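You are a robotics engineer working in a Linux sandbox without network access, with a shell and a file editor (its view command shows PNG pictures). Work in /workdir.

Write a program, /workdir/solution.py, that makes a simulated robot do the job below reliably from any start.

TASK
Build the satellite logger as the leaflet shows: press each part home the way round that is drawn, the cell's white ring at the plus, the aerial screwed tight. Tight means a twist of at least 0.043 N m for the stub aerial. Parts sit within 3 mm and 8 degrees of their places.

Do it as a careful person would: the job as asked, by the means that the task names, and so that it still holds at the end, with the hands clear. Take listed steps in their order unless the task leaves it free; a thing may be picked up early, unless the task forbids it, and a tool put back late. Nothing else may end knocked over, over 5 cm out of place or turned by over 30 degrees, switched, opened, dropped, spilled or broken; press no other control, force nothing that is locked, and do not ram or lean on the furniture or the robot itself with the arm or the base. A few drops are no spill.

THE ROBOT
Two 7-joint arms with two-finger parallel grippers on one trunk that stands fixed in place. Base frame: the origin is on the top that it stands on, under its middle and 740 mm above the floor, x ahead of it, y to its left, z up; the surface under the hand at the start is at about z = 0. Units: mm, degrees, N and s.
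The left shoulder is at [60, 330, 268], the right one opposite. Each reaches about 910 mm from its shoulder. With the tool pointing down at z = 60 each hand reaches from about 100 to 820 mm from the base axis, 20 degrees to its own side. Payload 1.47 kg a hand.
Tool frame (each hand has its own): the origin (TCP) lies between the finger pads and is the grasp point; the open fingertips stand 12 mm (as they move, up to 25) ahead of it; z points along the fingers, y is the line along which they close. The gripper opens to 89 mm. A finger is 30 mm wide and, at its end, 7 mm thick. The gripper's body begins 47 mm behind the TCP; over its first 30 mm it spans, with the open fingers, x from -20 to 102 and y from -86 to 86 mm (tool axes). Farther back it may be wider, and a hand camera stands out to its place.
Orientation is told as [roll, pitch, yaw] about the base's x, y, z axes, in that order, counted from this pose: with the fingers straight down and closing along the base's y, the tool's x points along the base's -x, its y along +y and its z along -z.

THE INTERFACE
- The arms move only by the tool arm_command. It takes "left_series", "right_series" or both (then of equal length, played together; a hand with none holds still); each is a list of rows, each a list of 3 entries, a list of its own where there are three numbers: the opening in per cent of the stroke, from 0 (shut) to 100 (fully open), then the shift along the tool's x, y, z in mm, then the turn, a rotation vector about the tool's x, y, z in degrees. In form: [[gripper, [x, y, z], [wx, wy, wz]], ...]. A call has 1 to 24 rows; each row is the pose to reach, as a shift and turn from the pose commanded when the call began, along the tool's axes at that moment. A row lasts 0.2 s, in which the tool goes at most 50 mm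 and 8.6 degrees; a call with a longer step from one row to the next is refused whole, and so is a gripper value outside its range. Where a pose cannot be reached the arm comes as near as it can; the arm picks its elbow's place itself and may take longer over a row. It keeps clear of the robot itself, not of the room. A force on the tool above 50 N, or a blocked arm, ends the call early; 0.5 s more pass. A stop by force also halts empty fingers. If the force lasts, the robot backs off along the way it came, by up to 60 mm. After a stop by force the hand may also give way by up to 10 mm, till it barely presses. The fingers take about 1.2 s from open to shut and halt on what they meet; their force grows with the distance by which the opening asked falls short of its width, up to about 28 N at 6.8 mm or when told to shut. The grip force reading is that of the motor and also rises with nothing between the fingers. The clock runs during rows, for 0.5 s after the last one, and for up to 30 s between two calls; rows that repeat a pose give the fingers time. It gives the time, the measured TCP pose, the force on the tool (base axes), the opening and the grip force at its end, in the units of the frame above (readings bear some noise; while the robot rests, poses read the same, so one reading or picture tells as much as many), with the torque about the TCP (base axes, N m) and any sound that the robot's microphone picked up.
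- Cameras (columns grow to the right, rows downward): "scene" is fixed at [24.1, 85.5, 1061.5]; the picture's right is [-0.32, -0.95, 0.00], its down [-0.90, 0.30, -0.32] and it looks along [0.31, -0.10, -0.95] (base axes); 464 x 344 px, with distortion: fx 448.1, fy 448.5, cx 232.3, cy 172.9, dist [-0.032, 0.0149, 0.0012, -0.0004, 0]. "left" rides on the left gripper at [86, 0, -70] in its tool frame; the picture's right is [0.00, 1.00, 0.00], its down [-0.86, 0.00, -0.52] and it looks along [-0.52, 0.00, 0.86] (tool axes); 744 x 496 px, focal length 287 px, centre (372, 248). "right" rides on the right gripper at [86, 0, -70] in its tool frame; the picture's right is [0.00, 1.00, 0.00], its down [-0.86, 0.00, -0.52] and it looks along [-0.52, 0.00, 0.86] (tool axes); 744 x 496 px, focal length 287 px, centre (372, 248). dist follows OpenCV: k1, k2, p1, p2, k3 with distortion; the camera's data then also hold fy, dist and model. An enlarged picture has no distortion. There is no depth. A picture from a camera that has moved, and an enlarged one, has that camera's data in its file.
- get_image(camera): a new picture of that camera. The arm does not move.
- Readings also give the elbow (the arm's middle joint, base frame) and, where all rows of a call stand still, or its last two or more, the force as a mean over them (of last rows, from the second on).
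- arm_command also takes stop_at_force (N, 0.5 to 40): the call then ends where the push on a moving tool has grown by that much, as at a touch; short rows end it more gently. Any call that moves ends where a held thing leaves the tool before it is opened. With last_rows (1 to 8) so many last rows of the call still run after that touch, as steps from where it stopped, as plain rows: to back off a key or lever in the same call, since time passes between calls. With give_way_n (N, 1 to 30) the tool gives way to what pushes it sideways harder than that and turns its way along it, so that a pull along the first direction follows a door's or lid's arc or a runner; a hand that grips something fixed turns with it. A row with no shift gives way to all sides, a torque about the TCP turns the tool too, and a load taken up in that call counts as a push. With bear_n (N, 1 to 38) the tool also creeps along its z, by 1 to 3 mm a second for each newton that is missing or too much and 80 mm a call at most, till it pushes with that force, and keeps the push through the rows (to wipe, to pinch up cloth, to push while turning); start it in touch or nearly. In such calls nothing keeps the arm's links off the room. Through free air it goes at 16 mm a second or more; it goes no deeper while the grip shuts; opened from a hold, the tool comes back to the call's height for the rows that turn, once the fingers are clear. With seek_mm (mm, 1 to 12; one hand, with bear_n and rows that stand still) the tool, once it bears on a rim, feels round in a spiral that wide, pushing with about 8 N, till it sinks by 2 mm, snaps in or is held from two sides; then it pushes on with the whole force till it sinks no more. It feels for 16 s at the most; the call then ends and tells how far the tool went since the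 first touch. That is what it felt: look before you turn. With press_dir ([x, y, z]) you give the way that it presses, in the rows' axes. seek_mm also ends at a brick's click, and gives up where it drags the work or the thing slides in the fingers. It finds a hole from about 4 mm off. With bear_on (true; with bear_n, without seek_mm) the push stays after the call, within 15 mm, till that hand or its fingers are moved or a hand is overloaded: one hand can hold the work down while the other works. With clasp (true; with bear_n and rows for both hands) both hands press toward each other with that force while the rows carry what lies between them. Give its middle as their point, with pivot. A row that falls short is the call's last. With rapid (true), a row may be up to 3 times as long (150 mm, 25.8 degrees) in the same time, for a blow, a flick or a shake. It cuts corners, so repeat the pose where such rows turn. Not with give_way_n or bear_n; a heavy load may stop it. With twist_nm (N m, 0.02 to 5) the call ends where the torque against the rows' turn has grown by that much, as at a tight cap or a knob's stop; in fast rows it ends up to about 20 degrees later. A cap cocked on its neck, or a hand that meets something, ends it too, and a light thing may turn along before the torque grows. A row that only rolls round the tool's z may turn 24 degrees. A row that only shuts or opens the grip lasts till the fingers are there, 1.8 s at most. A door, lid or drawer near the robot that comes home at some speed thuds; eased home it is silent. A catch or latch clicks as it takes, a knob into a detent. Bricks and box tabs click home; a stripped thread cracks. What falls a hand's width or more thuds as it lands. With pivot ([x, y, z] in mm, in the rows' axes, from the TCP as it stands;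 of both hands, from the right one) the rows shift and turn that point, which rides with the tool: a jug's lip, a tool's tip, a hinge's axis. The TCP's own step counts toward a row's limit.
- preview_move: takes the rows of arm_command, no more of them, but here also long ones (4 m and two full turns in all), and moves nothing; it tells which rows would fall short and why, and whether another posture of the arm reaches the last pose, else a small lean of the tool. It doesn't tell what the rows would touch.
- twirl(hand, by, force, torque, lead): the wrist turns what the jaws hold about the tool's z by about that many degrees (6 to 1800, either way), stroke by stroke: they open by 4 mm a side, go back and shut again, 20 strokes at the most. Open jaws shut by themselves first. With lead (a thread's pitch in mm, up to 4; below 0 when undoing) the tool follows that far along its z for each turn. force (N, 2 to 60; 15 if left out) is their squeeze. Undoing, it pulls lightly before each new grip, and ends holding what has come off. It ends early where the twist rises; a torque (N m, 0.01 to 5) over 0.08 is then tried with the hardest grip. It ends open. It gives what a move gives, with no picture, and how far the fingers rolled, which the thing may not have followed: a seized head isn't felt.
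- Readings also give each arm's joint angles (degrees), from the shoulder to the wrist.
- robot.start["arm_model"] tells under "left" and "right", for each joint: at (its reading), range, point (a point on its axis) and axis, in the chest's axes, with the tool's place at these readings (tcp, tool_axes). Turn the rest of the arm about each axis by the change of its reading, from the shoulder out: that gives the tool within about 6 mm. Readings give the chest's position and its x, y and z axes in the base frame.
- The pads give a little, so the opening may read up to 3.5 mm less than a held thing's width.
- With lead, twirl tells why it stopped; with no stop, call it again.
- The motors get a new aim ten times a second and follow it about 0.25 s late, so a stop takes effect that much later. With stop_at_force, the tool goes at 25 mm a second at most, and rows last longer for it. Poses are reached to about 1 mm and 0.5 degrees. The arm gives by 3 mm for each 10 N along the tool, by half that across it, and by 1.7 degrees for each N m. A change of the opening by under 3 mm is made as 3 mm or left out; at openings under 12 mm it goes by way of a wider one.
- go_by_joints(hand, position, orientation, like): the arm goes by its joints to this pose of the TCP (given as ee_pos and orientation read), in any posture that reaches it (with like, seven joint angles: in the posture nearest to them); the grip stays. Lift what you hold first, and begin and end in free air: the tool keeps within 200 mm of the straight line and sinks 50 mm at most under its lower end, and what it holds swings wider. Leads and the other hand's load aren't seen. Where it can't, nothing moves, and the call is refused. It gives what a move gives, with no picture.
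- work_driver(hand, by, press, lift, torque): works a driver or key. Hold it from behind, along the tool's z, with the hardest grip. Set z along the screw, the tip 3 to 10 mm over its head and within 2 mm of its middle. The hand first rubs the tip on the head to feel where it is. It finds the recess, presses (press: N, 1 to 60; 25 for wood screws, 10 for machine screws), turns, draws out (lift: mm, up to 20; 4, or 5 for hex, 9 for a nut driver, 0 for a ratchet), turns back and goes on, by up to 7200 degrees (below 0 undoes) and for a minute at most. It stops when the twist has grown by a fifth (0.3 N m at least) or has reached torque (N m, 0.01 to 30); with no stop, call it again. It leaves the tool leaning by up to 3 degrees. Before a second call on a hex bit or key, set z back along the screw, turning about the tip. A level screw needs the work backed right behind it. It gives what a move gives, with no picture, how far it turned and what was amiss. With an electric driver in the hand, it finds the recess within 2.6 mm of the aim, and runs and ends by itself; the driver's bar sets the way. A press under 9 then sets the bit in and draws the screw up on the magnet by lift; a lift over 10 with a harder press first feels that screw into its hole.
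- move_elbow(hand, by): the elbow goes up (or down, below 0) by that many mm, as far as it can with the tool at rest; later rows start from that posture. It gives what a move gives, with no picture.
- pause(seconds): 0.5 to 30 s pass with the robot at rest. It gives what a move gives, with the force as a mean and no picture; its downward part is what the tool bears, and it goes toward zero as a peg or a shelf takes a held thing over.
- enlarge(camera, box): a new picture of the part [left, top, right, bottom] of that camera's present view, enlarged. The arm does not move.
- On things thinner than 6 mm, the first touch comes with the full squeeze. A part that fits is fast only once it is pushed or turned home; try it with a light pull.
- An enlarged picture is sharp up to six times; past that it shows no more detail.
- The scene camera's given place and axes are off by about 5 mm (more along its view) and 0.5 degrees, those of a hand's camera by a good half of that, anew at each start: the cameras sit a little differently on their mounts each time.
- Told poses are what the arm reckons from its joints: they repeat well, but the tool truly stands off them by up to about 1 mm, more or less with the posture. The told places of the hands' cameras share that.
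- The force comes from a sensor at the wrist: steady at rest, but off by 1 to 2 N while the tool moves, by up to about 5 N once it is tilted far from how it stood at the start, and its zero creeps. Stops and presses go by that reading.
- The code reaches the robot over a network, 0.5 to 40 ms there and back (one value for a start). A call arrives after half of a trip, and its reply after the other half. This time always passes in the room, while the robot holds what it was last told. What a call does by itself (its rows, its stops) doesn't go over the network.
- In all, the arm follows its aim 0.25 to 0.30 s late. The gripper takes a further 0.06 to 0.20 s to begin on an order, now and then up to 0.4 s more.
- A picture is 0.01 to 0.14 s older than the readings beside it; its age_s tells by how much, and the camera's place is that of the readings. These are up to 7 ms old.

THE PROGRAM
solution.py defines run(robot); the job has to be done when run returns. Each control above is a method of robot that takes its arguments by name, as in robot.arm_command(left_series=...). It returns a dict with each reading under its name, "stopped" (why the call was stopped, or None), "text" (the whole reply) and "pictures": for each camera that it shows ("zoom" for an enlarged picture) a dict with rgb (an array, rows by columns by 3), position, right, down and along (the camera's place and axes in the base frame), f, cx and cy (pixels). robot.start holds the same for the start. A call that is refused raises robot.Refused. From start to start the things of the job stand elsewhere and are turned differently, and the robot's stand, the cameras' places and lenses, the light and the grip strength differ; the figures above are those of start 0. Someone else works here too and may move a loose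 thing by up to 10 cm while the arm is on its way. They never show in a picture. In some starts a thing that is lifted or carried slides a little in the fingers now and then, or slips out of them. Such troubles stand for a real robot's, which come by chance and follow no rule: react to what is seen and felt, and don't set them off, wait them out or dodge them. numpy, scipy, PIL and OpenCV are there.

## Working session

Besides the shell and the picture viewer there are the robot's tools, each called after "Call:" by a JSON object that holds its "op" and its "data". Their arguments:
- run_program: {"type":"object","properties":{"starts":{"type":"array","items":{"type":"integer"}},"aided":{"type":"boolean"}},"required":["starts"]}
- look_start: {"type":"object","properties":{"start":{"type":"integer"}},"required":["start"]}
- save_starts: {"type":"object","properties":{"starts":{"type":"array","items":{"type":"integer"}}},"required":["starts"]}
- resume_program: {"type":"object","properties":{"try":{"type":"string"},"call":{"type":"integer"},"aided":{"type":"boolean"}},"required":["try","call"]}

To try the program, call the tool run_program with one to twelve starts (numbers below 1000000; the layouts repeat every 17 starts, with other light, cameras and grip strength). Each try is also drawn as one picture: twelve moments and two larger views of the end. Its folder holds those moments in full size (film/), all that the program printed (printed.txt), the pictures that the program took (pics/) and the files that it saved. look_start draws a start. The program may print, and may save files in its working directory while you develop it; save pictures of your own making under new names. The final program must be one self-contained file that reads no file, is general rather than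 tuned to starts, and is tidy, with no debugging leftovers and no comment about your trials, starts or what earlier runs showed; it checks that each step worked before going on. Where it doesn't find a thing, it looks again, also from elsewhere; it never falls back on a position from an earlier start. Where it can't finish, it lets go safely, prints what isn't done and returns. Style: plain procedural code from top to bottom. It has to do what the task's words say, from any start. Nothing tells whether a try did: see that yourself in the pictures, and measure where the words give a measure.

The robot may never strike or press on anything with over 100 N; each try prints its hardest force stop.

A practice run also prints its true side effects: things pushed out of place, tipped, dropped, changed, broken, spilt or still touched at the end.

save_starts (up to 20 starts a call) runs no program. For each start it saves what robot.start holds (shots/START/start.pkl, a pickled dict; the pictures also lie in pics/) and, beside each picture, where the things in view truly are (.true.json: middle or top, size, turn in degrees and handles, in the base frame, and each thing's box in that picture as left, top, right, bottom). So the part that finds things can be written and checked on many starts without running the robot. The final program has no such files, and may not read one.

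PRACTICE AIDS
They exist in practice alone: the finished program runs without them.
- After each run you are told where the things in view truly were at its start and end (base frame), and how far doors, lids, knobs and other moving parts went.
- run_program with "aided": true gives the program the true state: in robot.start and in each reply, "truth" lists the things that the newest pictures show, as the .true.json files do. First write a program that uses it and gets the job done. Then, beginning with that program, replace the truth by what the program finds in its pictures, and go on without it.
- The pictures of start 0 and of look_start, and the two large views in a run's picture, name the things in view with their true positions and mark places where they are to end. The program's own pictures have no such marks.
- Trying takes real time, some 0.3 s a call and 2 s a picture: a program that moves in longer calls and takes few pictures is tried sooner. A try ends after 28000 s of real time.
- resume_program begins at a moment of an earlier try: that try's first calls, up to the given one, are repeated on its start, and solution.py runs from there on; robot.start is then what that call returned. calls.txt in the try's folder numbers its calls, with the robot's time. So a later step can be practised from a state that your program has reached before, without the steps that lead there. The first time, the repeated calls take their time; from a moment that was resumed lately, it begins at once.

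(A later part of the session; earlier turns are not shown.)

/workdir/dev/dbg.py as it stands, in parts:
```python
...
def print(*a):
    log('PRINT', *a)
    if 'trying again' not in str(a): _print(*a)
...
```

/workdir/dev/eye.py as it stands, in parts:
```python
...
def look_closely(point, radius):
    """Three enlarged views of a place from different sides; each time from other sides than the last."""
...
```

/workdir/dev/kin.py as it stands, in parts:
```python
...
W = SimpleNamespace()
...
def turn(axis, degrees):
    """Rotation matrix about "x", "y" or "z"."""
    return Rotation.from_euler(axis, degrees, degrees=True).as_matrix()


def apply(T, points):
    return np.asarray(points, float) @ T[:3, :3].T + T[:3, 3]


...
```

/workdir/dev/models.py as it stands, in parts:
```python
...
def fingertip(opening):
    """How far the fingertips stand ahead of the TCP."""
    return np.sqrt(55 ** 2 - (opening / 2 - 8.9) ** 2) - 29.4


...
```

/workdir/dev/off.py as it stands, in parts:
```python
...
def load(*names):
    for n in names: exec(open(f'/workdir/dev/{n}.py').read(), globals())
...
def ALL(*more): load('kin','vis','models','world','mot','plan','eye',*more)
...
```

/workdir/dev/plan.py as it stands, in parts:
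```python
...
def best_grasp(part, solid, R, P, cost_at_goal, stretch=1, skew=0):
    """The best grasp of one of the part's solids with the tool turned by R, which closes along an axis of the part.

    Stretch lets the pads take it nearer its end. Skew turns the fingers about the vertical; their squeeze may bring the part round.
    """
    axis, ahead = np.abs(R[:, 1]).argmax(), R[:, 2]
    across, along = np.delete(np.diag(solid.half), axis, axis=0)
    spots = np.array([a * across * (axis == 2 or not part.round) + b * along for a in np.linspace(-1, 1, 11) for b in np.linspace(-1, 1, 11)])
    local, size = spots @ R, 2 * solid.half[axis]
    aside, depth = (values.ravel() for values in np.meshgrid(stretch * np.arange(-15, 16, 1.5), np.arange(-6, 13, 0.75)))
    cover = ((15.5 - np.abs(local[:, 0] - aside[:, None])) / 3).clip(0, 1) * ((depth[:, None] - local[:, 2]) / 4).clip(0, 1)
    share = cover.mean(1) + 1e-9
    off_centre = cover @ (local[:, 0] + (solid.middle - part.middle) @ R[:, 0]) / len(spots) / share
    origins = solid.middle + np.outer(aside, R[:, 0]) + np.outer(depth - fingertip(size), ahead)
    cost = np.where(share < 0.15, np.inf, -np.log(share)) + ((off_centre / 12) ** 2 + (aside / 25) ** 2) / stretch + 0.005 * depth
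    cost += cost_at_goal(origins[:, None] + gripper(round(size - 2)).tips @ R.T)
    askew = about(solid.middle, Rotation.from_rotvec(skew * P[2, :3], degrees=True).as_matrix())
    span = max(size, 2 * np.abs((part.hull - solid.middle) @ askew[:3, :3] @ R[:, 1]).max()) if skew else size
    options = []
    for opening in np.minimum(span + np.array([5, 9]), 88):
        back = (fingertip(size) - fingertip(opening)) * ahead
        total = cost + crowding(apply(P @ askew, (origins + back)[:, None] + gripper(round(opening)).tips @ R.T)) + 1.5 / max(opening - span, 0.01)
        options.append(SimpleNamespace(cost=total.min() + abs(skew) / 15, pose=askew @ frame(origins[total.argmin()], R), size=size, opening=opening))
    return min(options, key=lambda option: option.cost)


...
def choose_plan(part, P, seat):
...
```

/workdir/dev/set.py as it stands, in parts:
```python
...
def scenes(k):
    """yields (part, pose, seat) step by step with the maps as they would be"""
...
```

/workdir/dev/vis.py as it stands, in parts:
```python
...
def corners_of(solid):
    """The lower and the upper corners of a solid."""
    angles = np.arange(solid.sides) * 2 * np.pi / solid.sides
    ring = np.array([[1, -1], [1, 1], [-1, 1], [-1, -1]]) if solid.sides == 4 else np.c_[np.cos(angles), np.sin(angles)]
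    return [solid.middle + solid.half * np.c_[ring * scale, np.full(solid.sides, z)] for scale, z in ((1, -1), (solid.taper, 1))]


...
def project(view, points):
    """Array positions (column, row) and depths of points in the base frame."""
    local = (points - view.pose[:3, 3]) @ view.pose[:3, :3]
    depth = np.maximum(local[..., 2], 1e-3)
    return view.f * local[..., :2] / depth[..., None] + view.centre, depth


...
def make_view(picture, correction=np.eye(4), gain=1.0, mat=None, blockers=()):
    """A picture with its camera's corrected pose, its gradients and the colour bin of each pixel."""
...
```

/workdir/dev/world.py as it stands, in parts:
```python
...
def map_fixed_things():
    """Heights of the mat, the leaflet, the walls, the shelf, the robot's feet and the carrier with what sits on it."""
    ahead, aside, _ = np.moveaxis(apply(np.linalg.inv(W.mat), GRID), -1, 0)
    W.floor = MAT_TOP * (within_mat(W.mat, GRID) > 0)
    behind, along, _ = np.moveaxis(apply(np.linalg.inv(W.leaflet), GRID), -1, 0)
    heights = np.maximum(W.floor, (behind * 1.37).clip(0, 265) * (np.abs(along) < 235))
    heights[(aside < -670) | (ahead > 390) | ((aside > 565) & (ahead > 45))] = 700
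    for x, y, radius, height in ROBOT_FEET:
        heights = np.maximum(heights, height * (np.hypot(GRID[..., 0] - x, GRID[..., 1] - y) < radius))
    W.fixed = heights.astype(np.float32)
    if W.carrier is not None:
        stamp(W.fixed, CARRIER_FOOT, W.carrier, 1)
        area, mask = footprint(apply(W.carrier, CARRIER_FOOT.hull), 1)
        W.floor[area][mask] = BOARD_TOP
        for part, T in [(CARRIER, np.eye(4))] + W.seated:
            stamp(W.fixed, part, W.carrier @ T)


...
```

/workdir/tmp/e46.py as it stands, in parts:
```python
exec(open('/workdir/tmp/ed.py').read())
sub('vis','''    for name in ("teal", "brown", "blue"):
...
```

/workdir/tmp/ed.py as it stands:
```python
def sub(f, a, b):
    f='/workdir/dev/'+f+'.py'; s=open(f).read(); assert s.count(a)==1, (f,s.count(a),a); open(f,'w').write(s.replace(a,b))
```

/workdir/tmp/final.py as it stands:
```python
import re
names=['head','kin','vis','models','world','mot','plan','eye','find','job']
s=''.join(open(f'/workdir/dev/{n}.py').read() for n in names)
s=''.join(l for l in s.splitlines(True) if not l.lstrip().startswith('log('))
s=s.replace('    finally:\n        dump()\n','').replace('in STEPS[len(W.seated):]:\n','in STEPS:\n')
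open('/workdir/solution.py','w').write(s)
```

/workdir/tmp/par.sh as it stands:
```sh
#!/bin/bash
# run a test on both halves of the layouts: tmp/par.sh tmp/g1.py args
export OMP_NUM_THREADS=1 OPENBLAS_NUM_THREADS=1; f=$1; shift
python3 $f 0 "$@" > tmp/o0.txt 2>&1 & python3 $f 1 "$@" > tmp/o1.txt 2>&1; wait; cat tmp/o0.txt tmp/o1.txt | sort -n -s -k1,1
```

View /workdir/tmp/v.png

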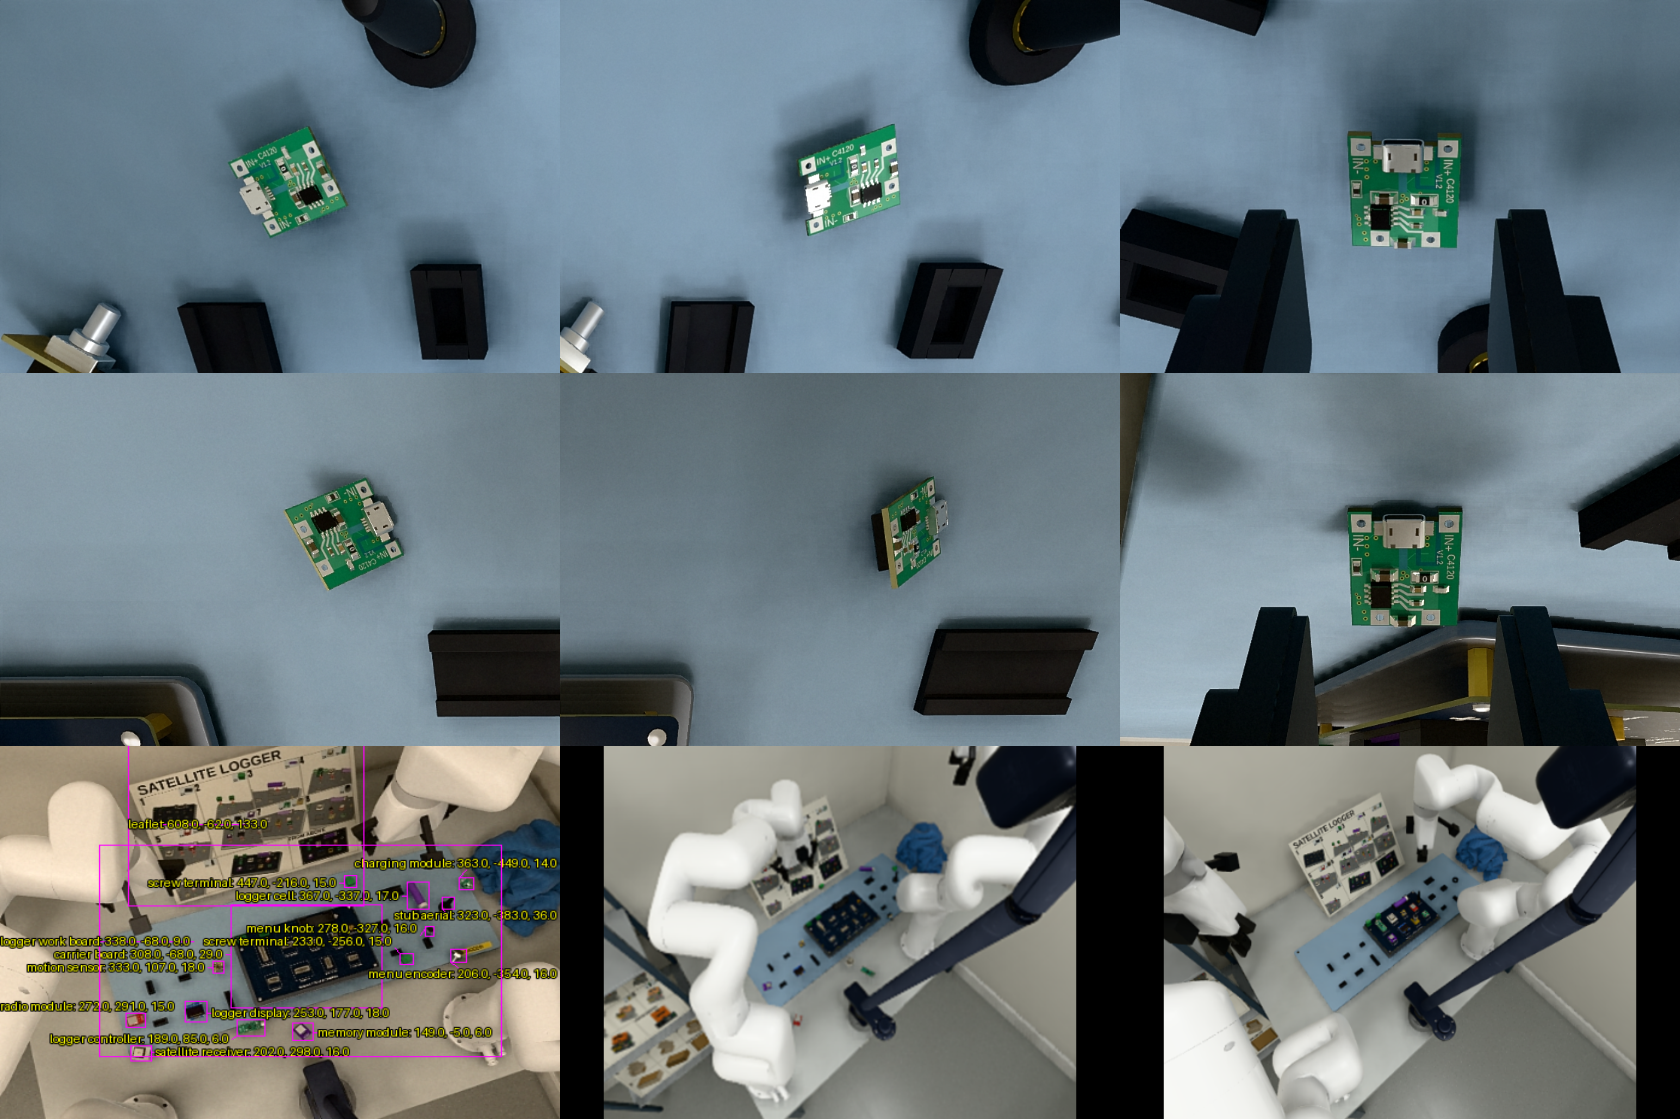

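```bash
cd /workdir; cat > tmp/lf3.py <<'E'
exec(open('dev/off.py').read()); ALL('find')
import json
ims=[]
for s in (0,5,9):
    st=pickle.load(open(f'shots/{s}/start.pkl','rb')); p=st['pictures']['scene']; v=make_view(p)
    import glob
    tr=json.load(open(glob.glob(f'shots/{s}/pics/*scene*.true.json')[0])); tr=tr if isinstance(tr,list) else tr.get('things',tr)
    t=[t for t in tr if t['name']=='leaflet'][0]; c=np.array(t.get('centre',t.get('middle'))); R=turn('z',t['yaw']+90)
    im=cv2.resize(p['rgb'],None,fx=4,fy=4,interpolation=cv2.INTER_CUBIC)
    for run,col in ((96,(255,0,0)),(134,(0,160,0)),(193,(0,0,255))):
        pts=np.array([[-96.5,210,-133],[-96.5+run,210,132],[-96.5+run,-210,132],[-96.5,-210,-133]])@R.T+c
        cv2.polylines(im,[((project(v,pts)[0]+0.5)*4).astype(np.int32)],True,col,1,cv2.LINE_AA)
    u=((project(v,c)[0]+0.5)*4).astype(int); x=int(np.clip(u[0]-550,0,1856-1100)); ims.append(im[:600,x:x+1100])
cv2.imwrite('tmp/v.png',np.vstack(ims[:2])[...,::-1])
E
python3 tmp/lf3.py
```

```text
(no output)
```

View /workdir/tmp/v.png

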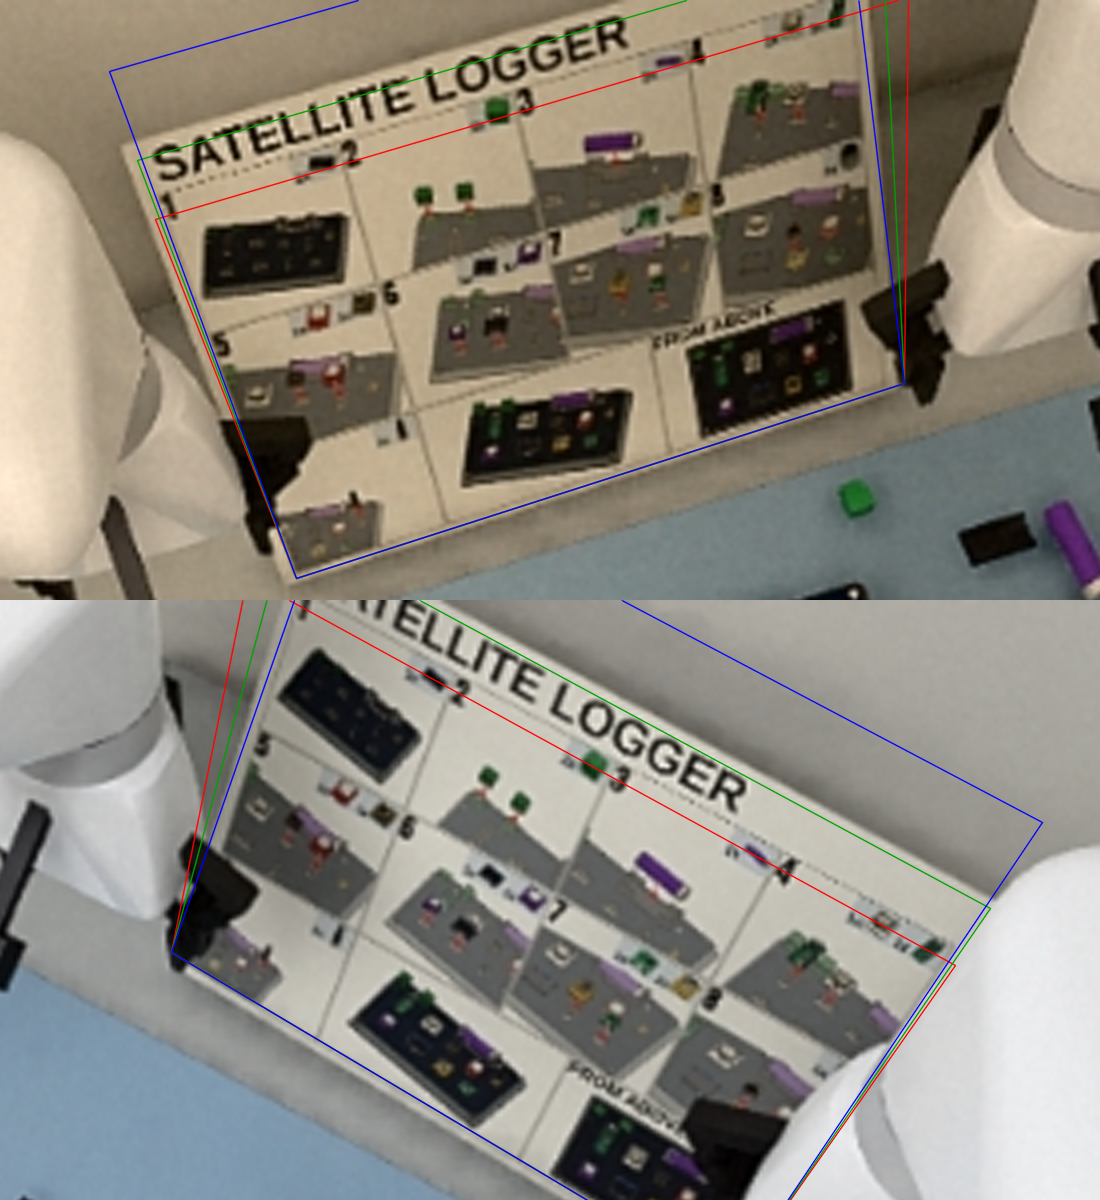

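```bash
cd /workdir; cat > tmp/p9.py <<'E'
exec(open('dev/set.py').read())
for k in range(int(sys.argv[1]),17,2):
    out=[]
    for part,P,seat in scenes(k):
        try: pl=choose_plan(part,P,seat)
        except Trouble: out.append(part.name[:4]+' NONE'); continue
        G=pl.grasp; tip=apply(G,[0,0,fingertip(pl.size)]); corners=np.vstack(corners_of(part.grip)); ov=((tip-corners)@G[:3,2]).max()
        out.append('%s%s%.0f%s'%(part.name[:3],{'seat':':','turn':'T','shift':'S'}[pl.kind],pl.cost,'(ov%.1f)'%ov if ov<3.2 else ''))
        try:
            W.looks=[]; point=apply(P,part.middle); tr=travel; travel=lambda *a:None; pf=picture_from; vo=view_of; picture_from=lambda *a:0; view_of=lambda p:0; look_closely(point,50)
        except Trouble: out[-1]+=' NOLOOK'
        finally: travel=tr; picture_from=pf; view_of=vo
    print(k,' '.join(out),flush=True)
E
time tmp/par.sh tmp/p9.py | tee tmp/p9_old.txt
```

```text
0 terT9 terT11 cel:1 recS6 conS5 rad:1 sen:0 dis:1 mem:1 chaS7 encS18 kno:2 aer:1
1 terT9 terT10 cel:1 rec:3 con:1 rad:0 sen:0 disS5 memT7 cha:1 encT12 kno:1 aer:1
2 terT9 terS14 cel:1 recS7 conS7 rad:2 sen:0 disS5 mem:0 chaS7 encS16 knoS7 aer:1
3 terT9 terS15 celS5 rec:1 con:2(ov2.8) radS5 sen:0 dis:1 mem:4 cha:0 encT11 kno:1 aer:1
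4 terS14 terS15 cel:1 rec:1 conS8 rad:1 sen:0 dis:1 mem:0 chaS5 enc:2 knoS5 aer:1
5 terS14 terS16 cel:1 recS6 con:1 rad:1 sen:0 dis:1 memS6 cha:1 encS17 kno:1 aer:1
6 terS14 terS16 cel:1 rec:4 conS5 rad:0 sen:0 disS5 memS6 chaS6 encT8 knoS5 aer:1
7 terT8 terS16 cel:1 recT6 conS6 rad:1 sen:1 dis:1 mem:0 chaS7 encS19 knoS6 aer:1
8 terS14 terS16 cel:1 recS5 conS6 rad:1 sen:1 disS6 memS6 chaS10 encT14 kno:2 aer:1
9 terS14 terS16 cel:1 recS5 con:2 radS6 sen:0 dis:1 mem:2(ov2.3) chaS5 encT11 knoS6 aer:1
10 terT9 terS14 cel:1 rec:1 conS7 rad:1 sen:0 dis:2 memS6 chaT7 encS29 knoS5 aer:1
11 terT8 terS63 cel:1 rec:1 con:2 rad:0 sen:0 dis:1 mem:2 chaS6 encS18 kno:2 aer:1
12 terS14 terS17 celS4 recS5 conS8 rad:1 sen:0 disS5 mem:1 chaS6 encT12 knoS6 aer:1
13 terT8 terT11 cel:1 rec:1 conS8 radS5 sen:0 dis:4 memS5 chaS9 encT15 kno:1 aer:2
14 terS15 terS15 cel:1 rec:1 conS6 radS5 sen:1 dis:1 mem:1 chaS5 encS18 kno:2 aer:1
15 terT12 terS16 cel:1 rec:2 con:1 radS5 sen:0 disS5 mem:2 chaS6 encT12 kno:1 aer:1
16 terT8 terT7 celS5 rec:2 conS6 rad:0 sen:0 disS5 memS6 chaS6 encT11 knoS5 aer:1
real	3m50.235s
user	6m21.320s
sys	0m13.367s
```

```bash
cd /workdir; cat > tmp/e47.py <<'E'
exec(open('/workdir/tmp/ed.py').read())
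sub('world','(behind * 1.37).clip(0, 265)','(behind * 2.25).clip(0, 270)')
sub('plan','((depth[:, None] - local[:, 2]) / 4).clip(0, 1)','((depth[:, None] - local[:, 2] - 1.3) / 3).clip(0, 1)')
E
python3 tmp/e47.py; time tmp/par.sh tmp/p9.py > tmp/p9_new.txt; python3 - <<'E'
for a,b in zip(open('/workdir/tmp/p9_old.txt'),open('/workdir/tmp/p9_new.txt')):
    A,B=a.split(),b.split()
    print(A[0],[(x,y) for x,y in zip(A,B) if x!=y] if len(A)==len(B) else b)
E
```

```text
0 [('terT9', 'terT11'), ('terT11', 'terT13'), ('chaS7', 'chaS10')]
1 [('terT10', 'terT11')]
2 [('terT9', 'terT11'), ('conS7', 'conS8')]
3 [('terT9', 'terT12'), ('con:2(ov2.8)', 'conS5'), ('radS5', 'radS6')]
4 [('knoS5', 'knoS6')]
5 [('terS14', 'terS15'), ('terS16', 'terS17')]
6 []
7 [('terT8', 'terT11'), ('recT6', 'recT7'), ('conS6', 'conS7')]
8 [('terS16', 'terS17'), ('memS6', 'memS7'), ('chaS10', 'chaS11'), ('encT14', 'encT15')]
9 [('recS5', 'recS6'), ('mem:2(ov2.3)', 'memS4'), ('encT11', 'encT12')]
10 [('terT9', 'terT11'), ('knoS5', 'knoS6')]
11 [('terT8', 'terT11'), ('terS63', 'terS65'), ('chaS6', 'chaS7')]
12 [('celS4', 'celS5')]
13 [('terT11', 'terT12'), ('conS8', 'conS9'), ('radS5', 'radS6'), ('chaS9', 'chaS10'), ('encT15', 'encT16')]
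14 [('conS6', 'conS7'), ('radS5', 'radS6')]
15 [('radS5', 'radS6'), ('chaS6', 'chaS7')]
16 [('terT8', 'terT11'), ('terT7', 'terT8'), ('knoS5', 'knoS6')]
real	3m52.903s
user	6m30.709s
sys	0m12.396s
```

```bash
cd /workdir; cat > tmp/e48.py <<'E'
exec(open('/workdir/tmp/ed.py').read())
sub('plan','''    cover = ((15.5 - np.abs(local[:, 0] - aside[:, None])) / 3).clip(0, 1) * ((depth[:, None] - local[:, 2] - 1.3) / 3).clip(0, 1)
''','''    overlaps = 15.5 - np.abs(local[:, 0] - aside[:, None]), depth[:, None] - local[:, 2]
    least = 1.3 if solid.half[2] < 1 else 0  # the very tips ride up over the edge of a thin board
    cover = np.interp(overlaps[0], (0, 3), (0, 1)) * np.interp(overlaps[1], (least, 4), (0, 1))
''')
E
python3 tmp/e48.py; python3 tmp/final.py; which black ruff yapf autopep8 2>/dev/null; python3 -c "import black" 2>&1|tail -1; for n in 120 130 140 150; do awk -v n=$n 'length>n' solution.py | wc -l; done; cat > tmp/unused.py <<'E'
import ast,re,collections
src=open('/workdir/solution.py').read(); t=ast.parse(src)
names=collections.Counter(n.id for n in ast.walk(t) if isinstance(n,ast.Name) and isinstance(n.ctx,ast.Load))
import builtins
top=set()
for n in t.body:
    if isinstance(n,(ast.FunctionDef,ast.ClassDef)): L=[n.name]
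    elif isinstance(n,ast.Assign): L=[x.id for g in n.targets for x in ast.walk(g) if isinstance(x,ast.Name)]
    elif isinstance(n,(ast.Import,ast.ImportFrom)): L=[a.asname or a.name for a in n.names]
    else: L=[]
    top|=set(L)
    for x in L:
        if not names[x] and x!='run': print('unused',x)
for f in t.body:
    if isinstance(f,ast.FunctionDef):
        st={n.id for n in ast.walk(f) if isinstance(n,ast.Name) and isinstance(n.ctx,ast.Store)}|{a.arg for n in ast.walk(f) if isinstance(n,ast.arguments) for a in n.args+([n.kwarg] if n.kwarg else [])}|{n.name for n in ast.walk(f) if isinstance(n,(ast.ExceptHandler,ast.FunctionDef)) and n is not f and n.name}
        ld={n.id for n in ast.walk(f) if isinstance(n,ast.Name) and isinstance(n.ctx,ast.Load)}
        if st-ld-{'_'}: print(f.name,'unused',st-ld-{'_'})
        if ld-st-top-set(dir(builtins)): print(f.name,'UNDEFINED',ld-st-top-set(dir(builtins)))
        if st&top: print(f.name,'shadows',st&top)
        if not ast.get_docstring(f) and len(f.body)>3: print('  no doc',f.name)
A=collections.defaultdict(lambda:[0,0])
for n in ast.walk(t):
    if isinstance(n,ast.Attribute) and isinstance(n.value,ast.Name) and n.value.id=='W': A[n.attr][isinstance(n.ctx,ast.Load)]+=1
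print(dict(A))
E
python3 tmp/unused.py
```

```text
ModuleNotFoundError: No module named 'black'
77
31
10
4
  no doc frame
shifted shadows {'shift'}
  no doc call
box shadows {'width'}
build shadows {'spots', 'run'}
hidden shadows {'enter'}
refine shadows {'reaches', 'width'}
colour_tables shadows {'other'}
make_view shadows {'spots'}
search unused {'product'}
search shadows {'rotations', 'cells', 'lift', 'product'}
carrier_solids shadows {'width'}
  no doc carrier_solids
module_solids shadows {'width'}
best_grasp shadows {'spots'}
staged_plans unused {'part'}
  no doc choose_plan
calibrate shadows {'reaches'}
find_leaflet shadows {'spots'}
mounted shadows {'lift'}
fit shadows {'reaches'}
  no doc set_down
gap_at_seat shadows {'lift'}
enter unused {'seat'}
{'snapped': [4, 4], 'floor': [1, 16], 'fixed': [1, 10], 'surveys': [2, 1], 'mat': [3, 16], 'views': [2, 6], 'contrast': [2, 4], 'failed': [2, 2], 'last_seen': [5, 2], 'barred': [2, 3], 'parked': [1, 1], 'readings': [1, 8], 'carrier': [4, 32], 'loose': [1, 13], 'opening': [1, 9], 'active': [2, 11], 'way_back': [1, 2], 'taken': [1, 2], 'gain': [1, 1], 'leaflet': [2, 1], 'guise': [1, 1], 'looks': [1, 3], 'shifts': [2, 2], 'contrast_before': [1, 1], 'robot': [1, 6], 'correction': [1, 3], 'seated': [1, 7], 'calibrated': [1, 2]}
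```

```bash
cd /workdir; for f in kin vis models world mot plan eye find job; do awk -v f=$f 'length>128 && $0 !~ /^ *log\(/ {print f":"NR": "$0}' dev/$f.py; done; grep -n "prior" dev/{vis,eye,find,job}.py | cut -c1-120; grep -n "keep_still" dev/{mot,eye,job}.py
```

```text
vis:19:     return [solid.middle + solid.half * np.c_[ring * scale, np.full(solid.sides, z)] for scale, z in ((1, -1), (solid.taper, 1))]
vis:47:                 edges += [np.r_[ring[k] + t * run, unit(run), normal, out, rim, cap] for t in spread(np.linalg.norm(run), spacing)]
vis:50:                 edges += [np.r_[lower[k] + t * rise, unit(rise), normal, normals[k - 1], rim, rim] for t in spread(height, spacing)]
vis:200:         weight = (np.exp(-((shade - 1.05) / 0.36) ** 2) + 0.04 if matt else np.exp(-((shade - 0.95) / 0.45) ** 2)) * np.where(glare == 0, 25, 1)
vis:224:     """Gains that bring the table and the mat in these images to their colours; under any cast the mat is bluer by a fixed step."""
vis:317:                 product += spectrum[colour] * rfft2(np.bincount(cells @ [size, 1], areas, size * size).reshape(size, size)).conj()
models:22:             solids += [box("silk", x + s * width, y, 0.7, depth, -0.03, 0.03), box("silk", x, y + s * depth, width, 0.7, -0.03, 0.03)]
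models:62:         "aerial": [rod("gold", 0, 0, 12.4, 0, 9.2), rod("rubber", 0, 0, 12.2, 9.2, 28), rod("rubber", 0, 0, 12, 27, 54, taper=0.66)]}
world:107:     images = [np.select([known(view) | (likeness(view, "black") > 0), likeness(view, "cloth") > 0], [0, 1], -50) for view in views]
mot:34:     return np.where(room < 0.6, np.inf, np.exp(-room.clip(0) / 0.8)) + np.interp(sunk.max(-1), (0, 10, 100), (0, 6, 16)) + 0.006 * sunk.clip(0, 10).sum(-1)
mot:137:     """The pose at a height from which the hand gets to T most freely: straight down, along its fingers or towards its arm's foot."""
mot:163:             return call("go_by_joints", hand=hand, position=list(T[:3, 3]), orientation=list(angles), like=list(last))["stopped"]
mot:176:     for (x, y, z), yaw, (first, _), (_, last) in product(((380, 250, 300), (320, 330, 420), (400, 60, 350)), (180, 90, 270), ends[::2], ends[::2]):
plan:17:     Stretch lets the pads take it nearer its end. Skew turns the fingers about the vertical; their squeeze may bring the part round.
plan:21:     spots = np.array([a * across * (axis == 2 or not part.round) + b * along for a in np.linspace(-1, 1, 11) for b in np.linspace(-1, 1, 11)])
plan:30:     cost = np.where(share < 0.15, np.inf, -np.log(share)) + ((off_centre / 12) ** 2 + (aside / 25) ** 2) / stretch + 0.005 * depth
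plan:37:         total = cost + crowding(apply(P @ askew, (origins + back)[:, None] + gripper(round(opening)).tips @ R.T)) + 1.5 / max(opening - span, 0.01)
plan:38:         options.append(SimpleNamespace(cost=total.min() + abs(skew) / 15, pose=askew @ frame(origins[total.argmin()], R), size=size, opening=opening))
plan:98:             grasp = best_grasp(part, part.grip, tool_axes(np.eye(3)[axis], -UP, lean), start, lambda points: crowding(apply(seat, points)))
plan:109:     bare = (np.maximum(W.fixed, W.loose) <= W.floor.clip(0, MAT_TOP)) & ~edges & (GRID[..., 0] > 130) & (within_mat(W.mat, GRID) > -120)
plan:134:     grasp = best_grasp(part, solid, R, start, lambda tips: level_cost(apply(rest, tips)) + np.where(by_plug & (tips[..., 2].max(1) > -1), np.inf, 0), **options)
plan:137:         yield SimpleNamespace(cost=cost + level_cost(points) + (angle_between((rest @ G)[:3, 2], -UP) / 60) ** 2 + 3.5, hand=hand, start=start, grasp=G,
plan:160:         for lean, skew in product(range(-60, 61, 15), (0,) if standing_rod else (0, -20, 20, -40, 40)) if abs(start[2, axis]) < 0.4 else ():
plan:161:             yield from carries(part, start, rest, tool_axes(np.eye(3)[axis], -start[2, :3], lean), stretch=1 + part.size / 44, skew=skew)
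eye:56:     for hand, yaw, height, ahead, aside in product(HANDS, range(0, 360, 30), (200, 260, 330), (0, -0.25), (0, -0.35, 0.35, -0.6, 0.6)):
eye:58:         repeats = sum(np.linalg.norm(point - earlier) < 25 and abs((yaw - side + 180) % 360 - 180) < 70 for earlier, side in W.looks)
eye:97:     able = [view for view in views if inside(view, project(view, point)[0], 15) and not blocked(view, point[None], view.blockers)[0]]
eye:166:         lines += from_above(view, (cv2.GaussianBlur(grey, (0, 0), 2) - cv2.GaussianBlur(grey, (0, 0), 0.7)).clip(-6, 6), area, 0)
find:26:     found = over_floor(view, contrast(view) * np.max([likeness(view, colour) for colour in colours], axis=0).clip(0.25), area, 7)
find:65:     return [(part, turns)] + [(model, [R for R in turns if abs(angle_between(R[2], UP) - slant) < 1]) for model, slant in GUISES if model.name == part.name]
find:87:         T, share = refine(model.rough, polish(model.rough, T, views, (2, 2, 2, 10, 10, 10), 4), views, (3, 2.5, 2), (2, 2, 2, 6, 6, 6))
find:110:     return any((np.abs(apply(np.linalg.inv(W.carrier @ seat), place + lift * UP) - part.grip.middle) < part.grip.half.clip(6)).all()
find:121:     """The model and pose of the part near a place that explain the views best, and the evidence of its edges and colours for them."""
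find:177:     ranks = [rank + 3.5 * sum(np.linalg.norm((place - earlier)[:2]) < 15 for earlier, _ in W.looks) for rank, place in enumerate(places)]
find:182:     """Where the part was last or seems to be, then what new surveys suggest; each with how far off it may be and the doubt allowed."""
job:24:     P, share = refine(W.guise, plan.start, [view], (2, 2, 1.5, 1, 0.6), (1.5, 1.5, 0.5, 1, 1, 2), blockers=assembly(CARRIER_ROUGH))
job:115:     P, share = max((refine(part, shifted(goal, lift * UP), [view], (2, 1.5, 1, 0.6, 0.6), (0.4, 0.4, 4, 2, 2, 2)) for lift in (0, 2.5, 5, 7.5)),
dev/vis.py:149:def refine(model, T, views, reaches, freedom=(20, 20, 20, 30, 30, 30), axes=np.eye(3), blockers=(), prior
dev/vis.py:152:    freedom is how far (mm, degrees) the pose is expected to differ from the prior along the axes.
dev/vis.py:156:    prior = T if prior is None else prior
dev/vis.py:175:        spin = Rotation.from_matrix(T[:3, :3] @ prior[:3, :3].T).as_rotvec()
dev/vis.py:176:        so_far = np.r_[(T[:3, 3] - prior[:3, 3]) @ axes, spin @ axes, 0, drift.ravel()]
dev/mot.py:91:def keep_still(hand, rows=2, **options):
dev/mot.py:121:    keep_still(hand)
```

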